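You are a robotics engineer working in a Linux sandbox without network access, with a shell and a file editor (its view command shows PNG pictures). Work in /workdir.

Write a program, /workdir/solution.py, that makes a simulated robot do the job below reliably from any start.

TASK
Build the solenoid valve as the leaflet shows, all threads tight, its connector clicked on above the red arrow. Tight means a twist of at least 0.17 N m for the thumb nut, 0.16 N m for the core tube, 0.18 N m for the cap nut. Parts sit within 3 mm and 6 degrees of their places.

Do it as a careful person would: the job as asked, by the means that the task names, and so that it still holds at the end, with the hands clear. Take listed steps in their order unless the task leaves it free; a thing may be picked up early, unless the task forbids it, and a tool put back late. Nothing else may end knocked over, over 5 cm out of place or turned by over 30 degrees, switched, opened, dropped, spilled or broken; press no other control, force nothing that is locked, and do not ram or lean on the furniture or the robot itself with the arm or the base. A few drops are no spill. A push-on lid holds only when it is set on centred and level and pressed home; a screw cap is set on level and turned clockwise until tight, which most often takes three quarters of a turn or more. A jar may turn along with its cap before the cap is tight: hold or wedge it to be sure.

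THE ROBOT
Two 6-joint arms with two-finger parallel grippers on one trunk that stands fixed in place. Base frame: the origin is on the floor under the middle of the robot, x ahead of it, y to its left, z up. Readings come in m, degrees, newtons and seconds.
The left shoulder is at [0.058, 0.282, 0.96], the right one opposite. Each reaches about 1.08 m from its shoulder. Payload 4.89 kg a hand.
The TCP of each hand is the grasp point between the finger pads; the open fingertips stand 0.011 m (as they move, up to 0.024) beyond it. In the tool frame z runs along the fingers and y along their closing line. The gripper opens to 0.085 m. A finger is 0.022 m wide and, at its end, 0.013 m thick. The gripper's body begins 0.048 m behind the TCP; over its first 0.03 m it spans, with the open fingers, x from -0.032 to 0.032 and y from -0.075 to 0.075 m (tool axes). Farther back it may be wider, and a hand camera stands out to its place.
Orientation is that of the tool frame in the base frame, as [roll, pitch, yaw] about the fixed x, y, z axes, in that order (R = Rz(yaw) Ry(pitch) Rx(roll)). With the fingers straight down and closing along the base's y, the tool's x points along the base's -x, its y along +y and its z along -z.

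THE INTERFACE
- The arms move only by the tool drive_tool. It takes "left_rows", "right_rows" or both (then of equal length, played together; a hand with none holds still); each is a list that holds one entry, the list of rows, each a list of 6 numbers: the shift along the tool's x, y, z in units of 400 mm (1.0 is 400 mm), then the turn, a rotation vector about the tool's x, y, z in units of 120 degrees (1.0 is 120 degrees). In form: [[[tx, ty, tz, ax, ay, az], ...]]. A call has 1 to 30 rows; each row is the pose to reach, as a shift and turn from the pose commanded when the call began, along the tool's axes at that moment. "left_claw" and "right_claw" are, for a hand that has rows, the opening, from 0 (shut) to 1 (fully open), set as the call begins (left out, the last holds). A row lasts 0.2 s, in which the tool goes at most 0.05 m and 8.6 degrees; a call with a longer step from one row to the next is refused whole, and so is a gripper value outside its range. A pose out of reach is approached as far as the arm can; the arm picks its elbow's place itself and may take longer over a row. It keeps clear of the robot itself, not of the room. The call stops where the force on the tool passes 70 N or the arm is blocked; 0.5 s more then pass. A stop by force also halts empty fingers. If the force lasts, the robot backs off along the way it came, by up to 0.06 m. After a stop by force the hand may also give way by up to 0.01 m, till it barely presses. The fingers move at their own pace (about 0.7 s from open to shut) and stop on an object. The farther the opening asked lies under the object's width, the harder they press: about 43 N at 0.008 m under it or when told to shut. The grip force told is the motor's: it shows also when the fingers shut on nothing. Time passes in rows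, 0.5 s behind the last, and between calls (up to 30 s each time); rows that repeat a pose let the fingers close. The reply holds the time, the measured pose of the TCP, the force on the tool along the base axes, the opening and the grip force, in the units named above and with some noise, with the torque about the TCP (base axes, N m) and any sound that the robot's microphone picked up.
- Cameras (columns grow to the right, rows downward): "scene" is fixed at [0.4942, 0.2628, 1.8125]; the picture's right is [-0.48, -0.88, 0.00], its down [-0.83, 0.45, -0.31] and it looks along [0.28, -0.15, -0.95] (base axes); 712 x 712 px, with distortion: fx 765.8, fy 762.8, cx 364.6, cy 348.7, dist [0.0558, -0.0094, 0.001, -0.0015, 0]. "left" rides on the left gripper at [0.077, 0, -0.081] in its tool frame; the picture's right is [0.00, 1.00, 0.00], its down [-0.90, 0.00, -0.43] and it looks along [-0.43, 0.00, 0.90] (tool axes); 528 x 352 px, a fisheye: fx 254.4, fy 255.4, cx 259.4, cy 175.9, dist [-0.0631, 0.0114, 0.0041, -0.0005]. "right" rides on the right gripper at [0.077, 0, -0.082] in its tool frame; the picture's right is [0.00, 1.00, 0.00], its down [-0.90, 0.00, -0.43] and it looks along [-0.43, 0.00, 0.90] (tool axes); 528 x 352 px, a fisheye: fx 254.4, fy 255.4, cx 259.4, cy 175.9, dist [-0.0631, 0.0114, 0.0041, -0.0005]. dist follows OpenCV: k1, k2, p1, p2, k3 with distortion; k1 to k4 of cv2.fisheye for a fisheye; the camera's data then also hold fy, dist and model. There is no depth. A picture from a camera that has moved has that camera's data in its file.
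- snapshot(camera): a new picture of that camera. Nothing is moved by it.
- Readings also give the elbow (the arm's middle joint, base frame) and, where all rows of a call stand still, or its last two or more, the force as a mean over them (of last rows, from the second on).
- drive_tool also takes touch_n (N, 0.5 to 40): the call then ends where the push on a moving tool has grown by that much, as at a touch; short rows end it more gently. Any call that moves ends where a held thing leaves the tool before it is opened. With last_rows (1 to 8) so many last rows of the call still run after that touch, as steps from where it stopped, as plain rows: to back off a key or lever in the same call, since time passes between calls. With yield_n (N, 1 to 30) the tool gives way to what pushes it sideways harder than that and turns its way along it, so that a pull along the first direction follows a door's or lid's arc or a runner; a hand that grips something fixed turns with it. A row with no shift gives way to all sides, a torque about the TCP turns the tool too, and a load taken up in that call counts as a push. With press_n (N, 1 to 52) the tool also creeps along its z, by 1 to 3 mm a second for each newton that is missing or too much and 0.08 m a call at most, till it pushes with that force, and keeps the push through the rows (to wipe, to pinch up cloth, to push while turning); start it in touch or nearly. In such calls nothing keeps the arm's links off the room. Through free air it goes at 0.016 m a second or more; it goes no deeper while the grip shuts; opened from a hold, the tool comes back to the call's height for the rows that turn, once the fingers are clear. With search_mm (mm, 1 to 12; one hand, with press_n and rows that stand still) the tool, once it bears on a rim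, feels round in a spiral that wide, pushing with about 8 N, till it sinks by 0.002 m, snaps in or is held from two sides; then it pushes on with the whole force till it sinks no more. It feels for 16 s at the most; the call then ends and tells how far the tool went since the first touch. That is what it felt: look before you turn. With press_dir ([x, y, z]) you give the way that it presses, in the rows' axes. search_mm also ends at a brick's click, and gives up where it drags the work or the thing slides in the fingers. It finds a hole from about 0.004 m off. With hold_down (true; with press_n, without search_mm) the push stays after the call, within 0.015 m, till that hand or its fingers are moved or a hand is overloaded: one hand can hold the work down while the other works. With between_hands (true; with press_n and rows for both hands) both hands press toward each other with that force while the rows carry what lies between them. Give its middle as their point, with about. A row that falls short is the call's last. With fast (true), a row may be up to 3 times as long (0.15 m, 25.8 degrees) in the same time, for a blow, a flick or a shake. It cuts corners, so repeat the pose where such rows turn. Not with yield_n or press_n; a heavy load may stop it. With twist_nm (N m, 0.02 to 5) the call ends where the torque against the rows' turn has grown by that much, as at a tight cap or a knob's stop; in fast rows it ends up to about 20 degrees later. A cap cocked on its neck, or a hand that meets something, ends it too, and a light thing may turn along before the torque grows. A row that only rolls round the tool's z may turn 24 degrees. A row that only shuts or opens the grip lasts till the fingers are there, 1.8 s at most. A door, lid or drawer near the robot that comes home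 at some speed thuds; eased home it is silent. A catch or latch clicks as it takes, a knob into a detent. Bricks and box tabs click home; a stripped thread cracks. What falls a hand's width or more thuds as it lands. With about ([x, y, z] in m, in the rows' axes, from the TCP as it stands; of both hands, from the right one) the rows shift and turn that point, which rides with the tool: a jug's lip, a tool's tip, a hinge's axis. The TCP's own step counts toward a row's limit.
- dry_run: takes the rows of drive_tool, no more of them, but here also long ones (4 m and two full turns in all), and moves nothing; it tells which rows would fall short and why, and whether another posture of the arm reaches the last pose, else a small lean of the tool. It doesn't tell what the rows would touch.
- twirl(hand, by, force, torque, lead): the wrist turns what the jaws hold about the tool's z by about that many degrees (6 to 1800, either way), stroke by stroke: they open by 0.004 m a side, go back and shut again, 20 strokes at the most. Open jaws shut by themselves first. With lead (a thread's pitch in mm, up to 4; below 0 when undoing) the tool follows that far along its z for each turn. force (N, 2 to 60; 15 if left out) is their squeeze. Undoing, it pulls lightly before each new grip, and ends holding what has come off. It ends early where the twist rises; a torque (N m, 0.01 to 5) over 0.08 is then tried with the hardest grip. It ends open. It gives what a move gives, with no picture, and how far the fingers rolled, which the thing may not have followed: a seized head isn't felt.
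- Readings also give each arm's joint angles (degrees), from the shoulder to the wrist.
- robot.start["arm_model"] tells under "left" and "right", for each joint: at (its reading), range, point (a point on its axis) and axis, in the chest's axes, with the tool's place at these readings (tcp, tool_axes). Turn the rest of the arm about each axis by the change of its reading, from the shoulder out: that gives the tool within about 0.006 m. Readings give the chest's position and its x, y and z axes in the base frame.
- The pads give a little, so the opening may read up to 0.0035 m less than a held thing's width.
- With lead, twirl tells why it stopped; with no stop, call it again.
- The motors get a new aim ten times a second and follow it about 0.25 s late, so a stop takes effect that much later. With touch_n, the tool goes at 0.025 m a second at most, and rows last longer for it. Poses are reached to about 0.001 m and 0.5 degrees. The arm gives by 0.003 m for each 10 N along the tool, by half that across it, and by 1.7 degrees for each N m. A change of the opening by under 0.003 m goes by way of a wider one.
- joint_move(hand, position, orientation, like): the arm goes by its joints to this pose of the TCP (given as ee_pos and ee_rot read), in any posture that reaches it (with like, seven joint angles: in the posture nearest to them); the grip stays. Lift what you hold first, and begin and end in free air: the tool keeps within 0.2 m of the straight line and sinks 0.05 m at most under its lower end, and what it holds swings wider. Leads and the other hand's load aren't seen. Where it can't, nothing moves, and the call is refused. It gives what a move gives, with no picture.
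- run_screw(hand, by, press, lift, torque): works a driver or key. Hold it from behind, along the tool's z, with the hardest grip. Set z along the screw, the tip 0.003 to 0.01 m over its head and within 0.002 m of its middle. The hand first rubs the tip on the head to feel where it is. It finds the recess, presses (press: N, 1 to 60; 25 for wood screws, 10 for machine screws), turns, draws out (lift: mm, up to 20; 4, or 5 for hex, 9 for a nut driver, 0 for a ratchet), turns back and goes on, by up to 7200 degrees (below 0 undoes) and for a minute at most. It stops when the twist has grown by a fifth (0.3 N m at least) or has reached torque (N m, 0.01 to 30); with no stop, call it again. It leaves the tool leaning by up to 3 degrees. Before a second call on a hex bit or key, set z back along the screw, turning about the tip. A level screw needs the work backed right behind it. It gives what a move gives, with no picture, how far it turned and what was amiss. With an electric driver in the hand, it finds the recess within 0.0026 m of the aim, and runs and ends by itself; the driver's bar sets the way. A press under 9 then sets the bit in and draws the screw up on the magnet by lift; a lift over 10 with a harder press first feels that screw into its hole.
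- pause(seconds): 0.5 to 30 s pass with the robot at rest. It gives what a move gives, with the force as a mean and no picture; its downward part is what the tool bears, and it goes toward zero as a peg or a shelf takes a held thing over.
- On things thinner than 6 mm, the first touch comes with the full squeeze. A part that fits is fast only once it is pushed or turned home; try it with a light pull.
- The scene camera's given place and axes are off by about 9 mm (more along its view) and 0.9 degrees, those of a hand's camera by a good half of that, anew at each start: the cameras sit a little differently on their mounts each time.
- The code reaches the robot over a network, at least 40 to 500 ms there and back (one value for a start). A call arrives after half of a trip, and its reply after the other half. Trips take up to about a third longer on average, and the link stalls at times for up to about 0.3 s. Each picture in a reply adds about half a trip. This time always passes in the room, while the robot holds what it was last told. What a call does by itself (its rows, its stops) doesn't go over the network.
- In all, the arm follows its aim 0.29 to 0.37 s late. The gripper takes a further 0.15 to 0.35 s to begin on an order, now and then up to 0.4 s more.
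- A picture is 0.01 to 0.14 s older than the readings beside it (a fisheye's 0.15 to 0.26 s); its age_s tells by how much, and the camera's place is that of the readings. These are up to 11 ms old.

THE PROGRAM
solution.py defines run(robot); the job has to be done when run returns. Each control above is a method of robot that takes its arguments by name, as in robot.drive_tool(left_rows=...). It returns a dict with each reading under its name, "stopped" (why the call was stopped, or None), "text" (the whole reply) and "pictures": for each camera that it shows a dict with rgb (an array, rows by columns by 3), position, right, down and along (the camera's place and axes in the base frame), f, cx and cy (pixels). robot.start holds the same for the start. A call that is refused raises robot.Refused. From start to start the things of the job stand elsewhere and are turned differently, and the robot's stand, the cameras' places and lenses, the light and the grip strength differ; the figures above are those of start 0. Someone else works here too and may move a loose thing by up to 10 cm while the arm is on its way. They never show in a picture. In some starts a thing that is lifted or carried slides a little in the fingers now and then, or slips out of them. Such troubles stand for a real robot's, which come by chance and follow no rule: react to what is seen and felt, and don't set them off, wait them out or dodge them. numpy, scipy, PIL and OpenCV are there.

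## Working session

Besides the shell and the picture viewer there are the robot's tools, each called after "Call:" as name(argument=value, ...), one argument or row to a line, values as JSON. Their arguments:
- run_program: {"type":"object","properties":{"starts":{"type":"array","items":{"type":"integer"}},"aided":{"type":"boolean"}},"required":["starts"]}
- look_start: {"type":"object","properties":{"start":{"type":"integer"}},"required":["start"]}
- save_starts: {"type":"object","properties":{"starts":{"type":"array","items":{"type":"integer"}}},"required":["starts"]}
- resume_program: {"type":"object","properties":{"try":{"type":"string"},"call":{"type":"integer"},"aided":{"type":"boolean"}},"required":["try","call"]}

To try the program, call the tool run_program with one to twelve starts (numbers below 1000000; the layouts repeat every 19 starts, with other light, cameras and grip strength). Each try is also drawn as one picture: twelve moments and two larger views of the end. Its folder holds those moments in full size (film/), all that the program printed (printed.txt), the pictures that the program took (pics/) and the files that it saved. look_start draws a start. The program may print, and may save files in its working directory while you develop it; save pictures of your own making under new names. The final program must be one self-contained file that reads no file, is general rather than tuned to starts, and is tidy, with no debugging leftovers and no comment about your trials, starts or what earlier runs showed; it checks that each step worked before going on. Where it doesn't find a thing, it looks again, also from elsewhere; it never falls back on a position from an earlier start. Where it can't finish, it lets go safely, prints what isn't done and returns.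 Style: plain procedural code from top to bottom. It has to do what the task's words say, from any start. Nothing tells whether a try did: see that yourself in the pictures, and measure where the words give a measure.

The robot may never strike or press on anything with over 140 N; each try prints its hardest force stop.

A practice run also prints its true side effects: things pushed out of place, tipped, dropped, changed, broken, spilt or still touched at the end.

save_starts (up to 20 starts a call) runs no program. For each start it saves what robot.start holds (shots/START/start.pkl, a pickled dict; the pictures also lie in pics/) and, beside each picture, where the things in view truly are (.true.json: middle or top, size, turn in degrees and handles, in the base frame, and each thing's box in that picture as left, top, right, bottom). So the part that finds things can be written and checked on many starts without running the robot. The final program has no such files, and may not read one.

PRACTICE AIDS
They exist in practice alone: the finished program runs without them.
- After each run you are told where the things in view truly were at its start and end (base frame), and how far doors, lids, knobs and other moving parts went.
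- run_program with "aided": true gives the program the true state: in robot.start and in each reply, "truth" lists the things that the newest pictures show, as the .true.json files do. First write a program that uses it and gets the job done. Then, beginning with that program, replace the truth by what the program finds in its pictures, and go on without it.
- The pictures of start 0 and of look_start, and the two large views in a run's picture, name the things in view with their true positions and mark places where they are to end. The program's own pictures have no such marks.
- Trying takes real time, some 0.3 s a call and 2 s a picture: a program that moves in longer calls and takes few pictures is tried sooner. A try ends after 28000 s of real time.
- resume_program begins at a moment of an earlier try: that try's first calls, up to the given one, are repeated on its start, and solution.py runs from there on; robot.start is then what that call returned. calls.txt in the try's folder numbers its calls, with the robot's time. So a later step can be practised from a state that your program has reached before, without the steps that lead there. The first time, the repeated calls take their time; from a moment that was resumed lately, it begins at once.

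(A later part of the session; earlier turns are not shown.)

View /workdir/tmp/a.png

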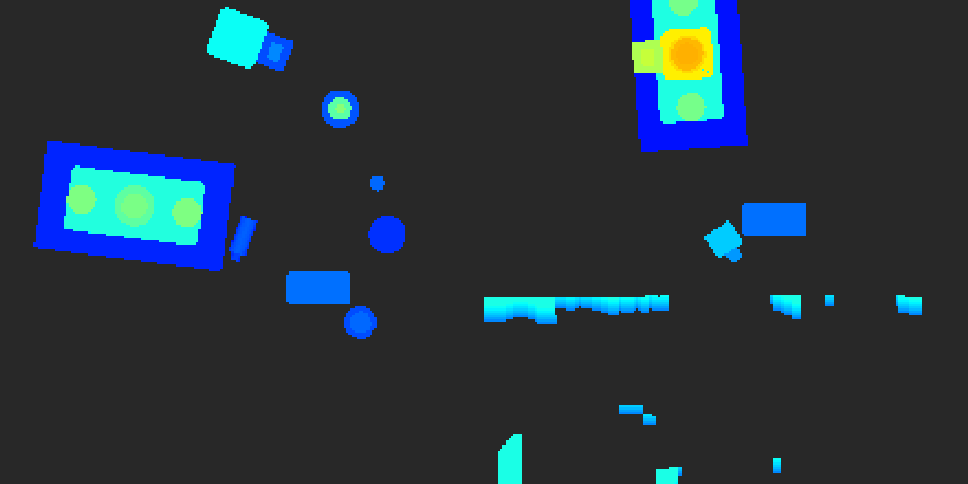

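```bash
cd /workdir; wc -l src/*.py; cat src/a_head.py src/b_vision.py
```

```text
  209 src/a_head.py
  175 src/b_vision.py
  243 src/c_motion.py
  407 src/d_survey.py
  189 src/e_hold.py
  404 src/f_build.py
 1627 total
"""Builds the solenoid valve of the leaflet. Lengths are in mm, angles in degrees."""
import math
from collections import namedtuple
from copy import copy
from functools import lru_cache
from itertools import islice
from types import SimpleNamespace

import cv2
import numpy as np
from scipy.spatial.transform import Rotation

HANDS = ('left', 'right')
S = SimpleNamespace()   # the robot, its newest readings and all that has been found out


# ---------------------------------------------------------------- frames and shapes

def frame(shift=(0, 0, 0), turn=(0, 0, 0)):
    T = np.eye(4)
    T[:3, :3] = cv2.Rodrigues(np.radians(np.asarray(turn, float)))[0]
    T[:3, 3] = shift
    return T


def inv(T):
    return np.linalg.inv(T)


def apply(T, points):
    return points @ T[:3, :3].T + T[:3, 3]


def wrap(angle, period=360):
    return (angle + period / 2) % period - period / 2


def norm(v):
    return np.linalg.norm(v, axis=-1)


def yaw_of(T):
    return math.degrees(math.atan2(T[1, 0], T[0, 0]))


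def tilt_of(T):
    return math.degrees(math.acos(np.clip(T[2, 2], -1, 1)))


def apart(a, b):
    return math.dist(a[:2], b[:2])


def heading(yaw):
    return np.array([math.cos(math.radians(yaw)), math.sin(math.radians(yaw)), 0])


def box(half_x, half_y, corner, z0, z1, x=0, y=0):
    """A shape is a tuple of such upright prisms; the last number tells solid from hollow."""
    return x, y, half_x, half_y, corner, z0, z1, 1


def rod(radius, z0, z1, x=0):
    return box(radius, radius, radius, z0, z1, x)


def bore(radius, z0, z1, x=0):
    return x, 0, radius, radius, radius, z0 - 0.01, z1 + 0.01, -1


def inside(shape, P, skin=0.15):
    found = np.zeros(P.shape[:-1], bool)
    for x, y, hx, hy, corner, z0, z1, sign in shape:
        off = np.hypot(np.maximum(abs(P[..., 0] - x) - hx + corner, 0),
                       np.maximum(abs(P[..., 1] - y) - hy + corner, 0)) - corner
        hit = (off < -sign * skin) & (P[..., 2] > z0 + sign * skin) & (P[..., 2] < z1 - sign * skin)
        found = found | hit if sign > 0 else found & ~hit
    return found


@lru_cache(None)
def outline(prism, step):
    """Evenly spaced points round a prism's cross-section, and the tangents there."""
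    x, y, hx, hy, corner = prism[:5]
    angle = (np.arange(257) + 0.5) * np.pi / 128
    normal = np.c_[np.cos(angle), np.sin(angle)]
    path = (x, y) + np.sign(normal) * (hx - corner, hy - corner) + corner * normal
    run = np.r_[0, np.cumsum(norm(np.diff(path, axis=0)))]
    at = np.linspace(0, run[-1], 4 * max(3, round(run[-1] / step / 4)), endpoint=False)
    points, ahead = (np.c_[np.interp(s, run, path[:, 0]), np.interp(s, run, path[:, 1])] for s in (at, at + 0.05))
    return points, (ahead - points) / norm(ahead - points)[:, None]


@lru_cache(400)
def seen_edges(shape, eye, step):
    """Points and tangents of the rims and side contours that an eye can see (shape's frame)."""
    eye, points, tangents = np.array(eye), [], []
    for prism in shape:
        rim, along = outline(prism, step)
        for z in prism[5:7]:
            points.append(np.c_[rim, np.full(len(rim), z)])
            tangents.append(np.c_[along, np.zeros(len(rim))])
        if prism[7] > 0:
            fine = outline(prism, 0.5)[0]
            ray, middle = fine - eye[:2], prism[:2] - eye[:2]
            side = np.arctan2(middle[0] * ray[:, 1] - middle[1] * ray[:, 0], ray @ middle)
            heights = np.arange(prism[5] + step / 2, prism[6], step)
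            for i in (side.argmin(), side.argmax()):
                points.append(np.c_[np.tile(fine[i], (len(heights), 1)), heights])
                tangents.append(np.tile((0, 0, 1.0), (len(heights), 1)))
    points, tangents = np.vstack(points), np.vstack(tangents)
    ray = (eye - points) / norm(eye - points)[:, None]
    keep = inside(shape, points, -0.2) & (norm(np.cross(ray, tangents)) > 0.3)
    keep[keep] = ~hidden(shape, points[keep], eye)
    return points[keep], tangents[keep]


def hidden(shape, points, eye):
    ray = (eye - points) / norm(eye - points)[:, None]
    return inside(shape, points[:, None] + np.r_[0, np.geomspace(0.6, 90, 28)][:, None] * ray[:, None]).any(1)


@lru_cache(None)
def cloud(shape, step):
    """Points all over the outside of a shape."""
    points = []
    for prism in (p for p in shape if p[7] > 0):
        rim = outline(prism, step)[0]
        for z in np.linspace(prism[5], prism[6], math.ceil((prism[6] - prism[5]) / step) + 1):
            points.append(np.c_[rim, np.full(len(rim), z)])
        for share in np.arange(0, 1, step / max(prism[2:4])):
            ring = prism[:2] + share * (outline(prism, step / max(share, 0.01))[0] - prism[:2])
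            points += [np.c_[ring, np.full(len(ring), z)] for z in prism[5:7]]
    return np.vstack(points)


def tip_reach(gap):
    """How far the fingertips stand beyond the TCP."""
    return math.sqrt(57.15 ** 2 - (gap / 2 - 5.85) ** 2) - 32.85


def hand_shape(gap):
    """Fingers, knuckles, inner and outer links, palm, body, wrist and camera in the tool frame."""
    half, tip = round(gap) / 2, tip_reach(round(gap))
    jaws = [prism for side in (-1, 1) for prism in (box(11.5, 7, 1, tip - 42, tip, 0, side * (half + 6.5)),
                                                    box(14, 13, 1, tip - 62, tip - 40, 0, side * (half + 16)),
                                                    box(20, 9, 1, -70, tip - 40, 0, side * (half + 7)),
                                                    box(14, 11, 1, -70, -33, 0, side * 64))]
    return (*jaws, box(22, 40, 5, -60, -48), box(33, 64 + half / 4, 20, -100, -48), rod(46, -300, -62),
            box(35, 24, 5, -125, -60, 67))


# ---------------------------------------------------------------- the parts

STUD = 48.4     # the studs' distance from the valve's axis
PLUG = 36.4     # the plug's distance from the coil's axis, on the side of the red arrow (-y)

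SHAPES = {
    'valve body': (box(85, 48, 0.5, 0, 7.5), box(60.2, 28.1, 4, 7.5, 39.8), bore(20.2, 34.2, 39.8),
                   bore(10, 16.5, 34.2), rod(3, 39.8, 59.3, STUD), rod(3, 39.8, 59.3, -STUD)),
    'strainer': (rod(9, 0, 16.8), bore(6.5, 0, 16.8)),
    'diaphragm': (rod(18.9, 0.3, 3), rod(13, 3, 5), rod(5.8, 5, 16.6)),
    'large spring': (rod(8.4, 0, 16.5), bore(7, 0, 16.5)),
    'bonnet': (box(60.1, 28, 4, 0, 7.5), rod(17.6, 7.5, 21.2), rod(10.5, 21.2, 29.5), bore(8, 22, 29.5),
               bore(3.75, 0, 7.5, STUD), bore(3.75, 0, 7.5, -STUD)),
    'thumb nut': (rod(12.1, 10.1, 22), rod(6.4, 0, 10.1), bore(3.4, 0, 22)),
    'plunger': (rod(6.8, 0, 31.8), rod(3.4, 31.8, 38.5)),
    'small spring': (rod(5.9, 0, 14.5), bore(4.7, 0, 14.5)),
    'core tube': (rod(9.4, 12.1, 60.7), rod(16.5, 0, 12.1), rod(3.3, 60.7, 73.7)),
    'coil': (box(22, 22, 6, 0, 41.9), box(13.7, 13.4, 1, 0, 11.4, 0, -35.4),
             box(7, 4.7, 1, 11.4, 18.8, 0, -PLUG), bore(10.2, 0, 41.9)),
    'coil ring': (rod(16, 0, 8.4), bore(10.5, 0, 8.4)),
    'cap nut': (rod(13.6, 0, 11.4), rod(9, 11.4, 14.8), bore(3.4, 0, 10)),
    'connector': (box(12.7, 10.85, 1.5, 0, 29.7), box(5.3, 5.5, 1, 14.5, 21.5, 0, -16.3), rod(3.7, 29.7, 29.9)),
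    'block': (box(28, 14, 3, 0, 16), bore(8, 0, 16)),    # no part of the valve, but its hole looks like one
}
# How much redder, bluer and brighter than the mat each part looks (logarithms).
COLOURS = {'valve body': (0.18, -0.27, -0.2), 'strainer': (0.08, -0.03, -0.17), 'diaphragm': (0.21, -0.31, -0.46),
           'large spring': (0.05, -0.02, -0.25), 'bonnet': (0.23, -0.42, -0.04), 'thumb nut': (0.08, -0.03, 0),
           'plunger': (0.02, 0.02, -0.67), 'small spring': (0.06, -0.02, -0.22), 'core tube': (0.12, -0.17, -0.12),
           'coil': (0.09, -0.02, -0.79), 'coil ring': (-0.16, 0.38, -0.44), 'cap nut': (0.21, -0.39, -0.02),
           'connector': (0.09, -0.06, -0.23), 'block': (0.14, -0.14, 0.22)}
EITHER_WAY_UP = ('strainer', 'large spring', 'small spring', 'coil ring')

# How an upright part is held: which of its prisms, and how far up it the fingertips end.
GRIPS = {'valve body': (1, 13), 'strainer': (0, 10.5), 'diaphragm': (2, 8), 'large spring': (0, 3.5),
         'bonnet': (1, 9.5), 'thumb nut': (0, 10), 'plunger': (0, 11), 'small spring': (0, 2), 'core tube': (0, 25),
         'coil': (0, 15), 'coil ring': (0, 1.8), 'cap nut': (0, 2), 'connector': (0, 12)}

# The leaflet's steps. Heights are those of the part's foot over the bench: where it enters, where it stops while
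# it is held, and where it ends. shows is the least support of its edges in pictures when it is there. A thread needs
# a twist (N m); tips is the fingertips' height while it is run down, and rim their height on the part's widest rim.
Step = namedtuple('Step', 'name mouth stop seat shows x y twist tips rim', defaults=(0,) * 5)
STEPS = (Step('strainer', 34.2, 29.3, 16.3, 0.5),
         Step('diaphragm', 39.8, 34, 34, 0.55),
         Step('large spring', 50.8, 40, 39.2, 0.38),
         Step('bonnet', 59.5, 39.9, 39.9, 0.5),
         Step('thumb nut', 59.5, 54.2, 47.6, 0.3, x=STUD, twist=0.17, tips=63.5, rim=59),
         Step('thumb nut', 59.5, 54.2, 47.6, 0.3, x=-STUD, twist=0.17, tips=63.5, rim=59),
         Step('plunger', 69.5, 61.9, 61.9, 0.3),
         Step('small spring', 100.5, 95, 93.7, 0.24),
         Step('core tube', 108.3, 66.1, 62, 0.33, twist=0.16, tips=90, rim=67.5),
         Step('coil', 122.7, 74.6, 74.6, 0.42),
         Step('coil ring', 122.7, 116.8, 116.8, 0.5),
         Step('cap nut', 135.7, 133.8, 125.8, 0.39, twist=0.18, tips=129, rim=128),
         Step('connector', 93.5, 92, 86.6, 0.42, y=-PLUG))
PITCH = 1.0     # of all threads
TIGHT = 0.26    # N m, well over what each thread needs
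DRAG = 3.2      # how far the coil turns along while the cap nut is tightened


# ---------------------------------------------------------------- pictures

def make_view(hand, picture, tool_pose, gap):
    """A picture with its camera, a map of its edges' directions (as doubled angles), and where it shows bare mat."""
    given = np.eye(4)
    u, _, v = np.linalg.svd(np.array([picture['right'], picture['down'], picture['along']]).T)
    given[:3, :3], given[:3, 3] = u @ v, np.asarray(picture['position']) * 1000
    rgb = picture['rgb'].astype(np.float32)
    level = np.sqrt(cv2.GaussianBlur(rgb, (0, 0), 0.6) + 10)
    gx, gy = cv2.Scharr(level, -1, 1, 0) / 16, cv2.Scharr(level, -1, 0, 1) / 16
    energy = (gx * gx + gy * gy).sum(2)
    field = np.dstack([(gx * gx - gy * gy).sum(2), (2 * gx * gy).sum(2)]) / (energy + 0.35)[..., None]
    view = SimpleNamespace(hand=hand, given=given, rgb=rgb, field=field, tool=tool_pose, gap=gap,
                           focal=np.array([picture['f'], picture['fy']]), dist=np.asarray(picture['dist']),
                           centre=np.array([picture['cx'], picture['cy']]))
    view.fingers = grown(silhouette(view, hand_shape(gap)[:-3], tool_pose), 3)
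    view.mat = bare_mat(view, energy)
    view.blurred = lru_cache(2)(lambda blur: cv2.GaussianBlur(field, (0, 0), blur))
    return view


def grown(image, radius):
    return cv2.dilate(image, cv2.getStructuringElement(cv2.MORPH_ELLIPSE, (2 * radius + 1,) * 2))


def tint(rgb):
    """How red and how blue a colour is, whatever its brightness."""
    level = np.log(rgb + 12)
    return level[..., ::2] - level[..., 1:2]


def bare_mat(view, energy):
    """The wide, smooth stretches of the picture that have the mat's colour."""
    rough = cv2.GaussianBlur(energy, (0, 0), 0.8)
    colour = cv2.GaussianBlur(view.rgb, (0, 0), 1.2)
    tints = tint(colour)
    bench = np.stack(np.meshgrid(np.arange(620, 1100, 8), np.arange(S.wall + 70, 560, 8), [S.table]), -1).reshape(-1, 3)
    uv, sighted = in_sight(view, bench[norm(bench - camera(view)[:3, 3]).argsort()])
    likely = tuple(np.int32(uv[sighted][:900]).T[::-1])
    plain = (rough < 0.18 + 3 * np.median(rough[likely])) & (colour[..., 1] > 25) & (colour.min(2) < 240)
    plain &= norm(tints - np.median(tints[likely][plain[likely]], 0)) < 0.13
    _, patches, stats, _ = cv2.connectedComponentsWithStats(1 - grown(np.uint8(~plain), 1), connectivity=4)
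    return grown(np.uint8((stats[patches, 4] > 2500) & (patches > 0)), 2)


def silhouette(view, shape, pose):
    mask = np.zeros(view.rgb.shape[:2], np.uint8)
    to_camera = inv(camera(view)) @ pose
    for prism in (p for p in shape if p[7] > 0):
        rim = outline(prism, 3)[0]
        ends = np.vstack([np.c_[rim, np.full(len(rim), z)] for z in prism[5:7]])
        corners = np.int32(pixels(view, apply(to_camera, ends)) * 16)
        cv2.fillConvexPoly(mask, cv2.convexHull(corners), 1, shift=4)
    return mask


def camera(view):
    return view.given @ S.mount[view.hand]


def pixels(view, Q):
    """Fisheye projection of points given in the camera's frame."""
    k = view.dist
    r = np.hypot(Q[..., 0], Q[..., 1]) + 1e-9
    angle = np.arctan2(r, Q[..., 2])
    a2 = angle * angle
    scale = angle * (1 + a2 * (k[0] + a2 * (k[1] + a2 * (k[2] + a2 * k[3])))) / r
    return Q[..., :2] * scale[..., None] * view.focal + view.centre


def sample(image, uv, how=cv2.INTER_LINEAR):
    return cv2.remap(image, uv.astype(np.float32), None, how)


def in_sight(view, points):
    """The pixels of base-frame points, and which of them lie in the picture and not behind the fingers."""
    Q = apply(inv(camera(view)), points)
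    uv = pixels(view, Q)
    framed = ((uv > 4) & (uv < np.array(view.rgb.shape[1::-1]) - 5)).all(-1) & (Q[..., 2] > 0.52 * norm(Q))
    column, row = np.moveaxis(np.int32(uv + 0.5) * framed[..., None], -1, 0)
    local = apply(inv(view.tool), points)
    between = (abs(local[..., 1]) < view.gap / 2 - 1) & (norm(local) < 60)
    return uv, framed & (between | (view.fingers[row, column] == 0))


def model_edges(view, shape, pose, step, cover=()):
    """The edges of a posed shape in a view: points, pixels, pixel normals, and the pixels' change with the points."""
    eye = camera(view)
    points, tangents = seen_edges(shape, tuple(np.rint(apply(inv(pose), eye[:3, 3]) / 6) * 6 + 0.1), step)
    points, tangents = apply(pose, points), tangents @ pose[:3, :3].T
    uv, keep = in_sight(view, points)
    for other, other_pose in cover:
        keep &= ~hidden(other, apply(inv(other_pose), points), apply(inv(other_pose), eye[:3, 3]))
    points, tangents, uv = points[keep], tangents[keep], uv[keep]
    slope = (pixels(view, apply(inv(eye), points[:, None] + 0.01 * np.eye(3))) - uv[:, None]) / 0.01
    along = np.einsum('ni,nij->nj', tangents, slope)
    return points, uv, np.c_[-along[:, 1], along[:, 0]] / norm(along)[:, None], slope


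def edge_support(view, uv, normals, field=None):
    """For each point: near 1 where the picture has an edge with that normal, near 0 on plain or rough ground."""
    found = sample(view.field if field is None else field, uv)
    return found[..., 0] * (normals[:, 0] ** 2 - normals[:, 1] ** 2) + found[..., 1] * 2 * normals.prod(1)


def edge_offsets(view, uv, normals, window):
    """How far along its normal the edge near each point lies, in pixels, and how sure that is."""
    s = np.arange(-2.5 * window - 1, 2.5 * window + 1.01, 0.25)
    profile = sample(view.rgb, uv[:, None] + s[:, None] * normals[:, None], cv2.INTER_CUBIC)
    rise = norm(profile[:, 4:] - profile[:, :-4]) / np.sqrt(profile.mean(2).clip(0)[:, 2:-2] + 10)
    weight = rise ** 3 * np.exp(-0.5 * (s[2:-2] / window) ** 2) + 1e-9
    weight /= weight.sum(1)[:, None]
    peak = (weight * rise).sum(1)
    return weight @ s[2:-2], peak ** 2 / (peak ** 2 + 1.5 ** 2)


def edge_scores(views, shape, pose, cover=()):
    """How well the views bear out each of evenly spaced points on a posed shape's edges."""
    found = [edge_support(view, uv[None], normals)[0] for view in views
             for _, uv, normals, _ in [model_edges(view, shape, pose, 1.5, cover)] if len(uv)]
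    return np.concatenate(found) if found else np.zeros(1)


def support(views, shape, pose, cover=()):
    return float(edge_scores(views, shape, pose, cover).mean())


def slide(views, shape, pose, reach, step=1.0, cover=()):
    """The best level shift of a pose, searched on a grid; gives the pose and its support."""
    ticks = np.arange(-reach, reach + 0.1, step)
    shifts = np.stack(np.meshgrid(ticks, ticks), -1).reshape(-1, 2)
    total, count = np.zeros(len(shifts)), 1e-6
    for view in views:
        _, uv, normals, slope = model_edges(view, shape, pose, max(2.0, shape[0][2] / 10), cover)
        if len(uv):
            field = view.blurred(math.ceil(2 * step * np.abs(slope[:, :2]).max()) / 4)
            total += edge_support(view, uv + np.tensordot(shifts, slope[:, :2], (1, 1)), normals, field).sum(1)
            count += len(uv)
    best = total.argmax()
    return frame((*shifts[best], 0)) @ pose, total[best] / count


def fit(views, shape, pose, give, windows=(2, 1.5, 1, 1, 0.7, 0.7), cover=(), mount_give=(0,) * 6):
    """Draws a pose onto the pictured edges. give: how far it may go along and about x, y, z (base axes).
    With mount_give the camera's seat on the hand is fitted too."""
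    stiffness = 0.5 / (np.r_[give, mount_give] + 1e-6) ** 2
    gone = np.zeros(12)
    for window in windows:
        rows, offsets, weights = [], [], []
        for view in views:
            points, uv, normals, slope = model_edges(view, shape, pose, 1.0 + shape[0][2] / 60, cover)
            if len(uv):
                pull = np.einsum('nij,nj->ni', slope, normals)
                eye = camera(view)
                on_camera = pull @ eye[:3, :3]
                rows.append(np.c_[pull, np.radians(np.cross(points - pose[:3, 3], pull)),
                                  -on_camera, -np.radians(np.cross(apply(inv(eye), points), on_camera))])
                offset, sure = edge_offsets(view, uv, normals, window)
                offsets.append(offset)
                weights.append(sure)
        if not rows:
            break
        J, offset, sure = np.vstack(rows), np.concatenate(offsets), np.concatenate(weights)
        change = np.zeros(12)
        for _ in range(3):
            weight = sure / (1 + ((offset - J @ change) / (0.6 * window)) ** 2)
            change = np.linalg.solve(J.T @ (J * weight[:, None]) + np.diag(stiffness),
                                     J.T @ (weight * offset) - stiffness * gone)
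        gone += change
        pose = frame(pose[:3, 3] + change[:3], change[3:6]) @ frame(-pose[:3, 3]) @ pose
        if any(mount_give):
            S.mount[views[0].hand] = S.mount[views[0].hand] @ frame(change[6:9], change[9:])
    return pose
```

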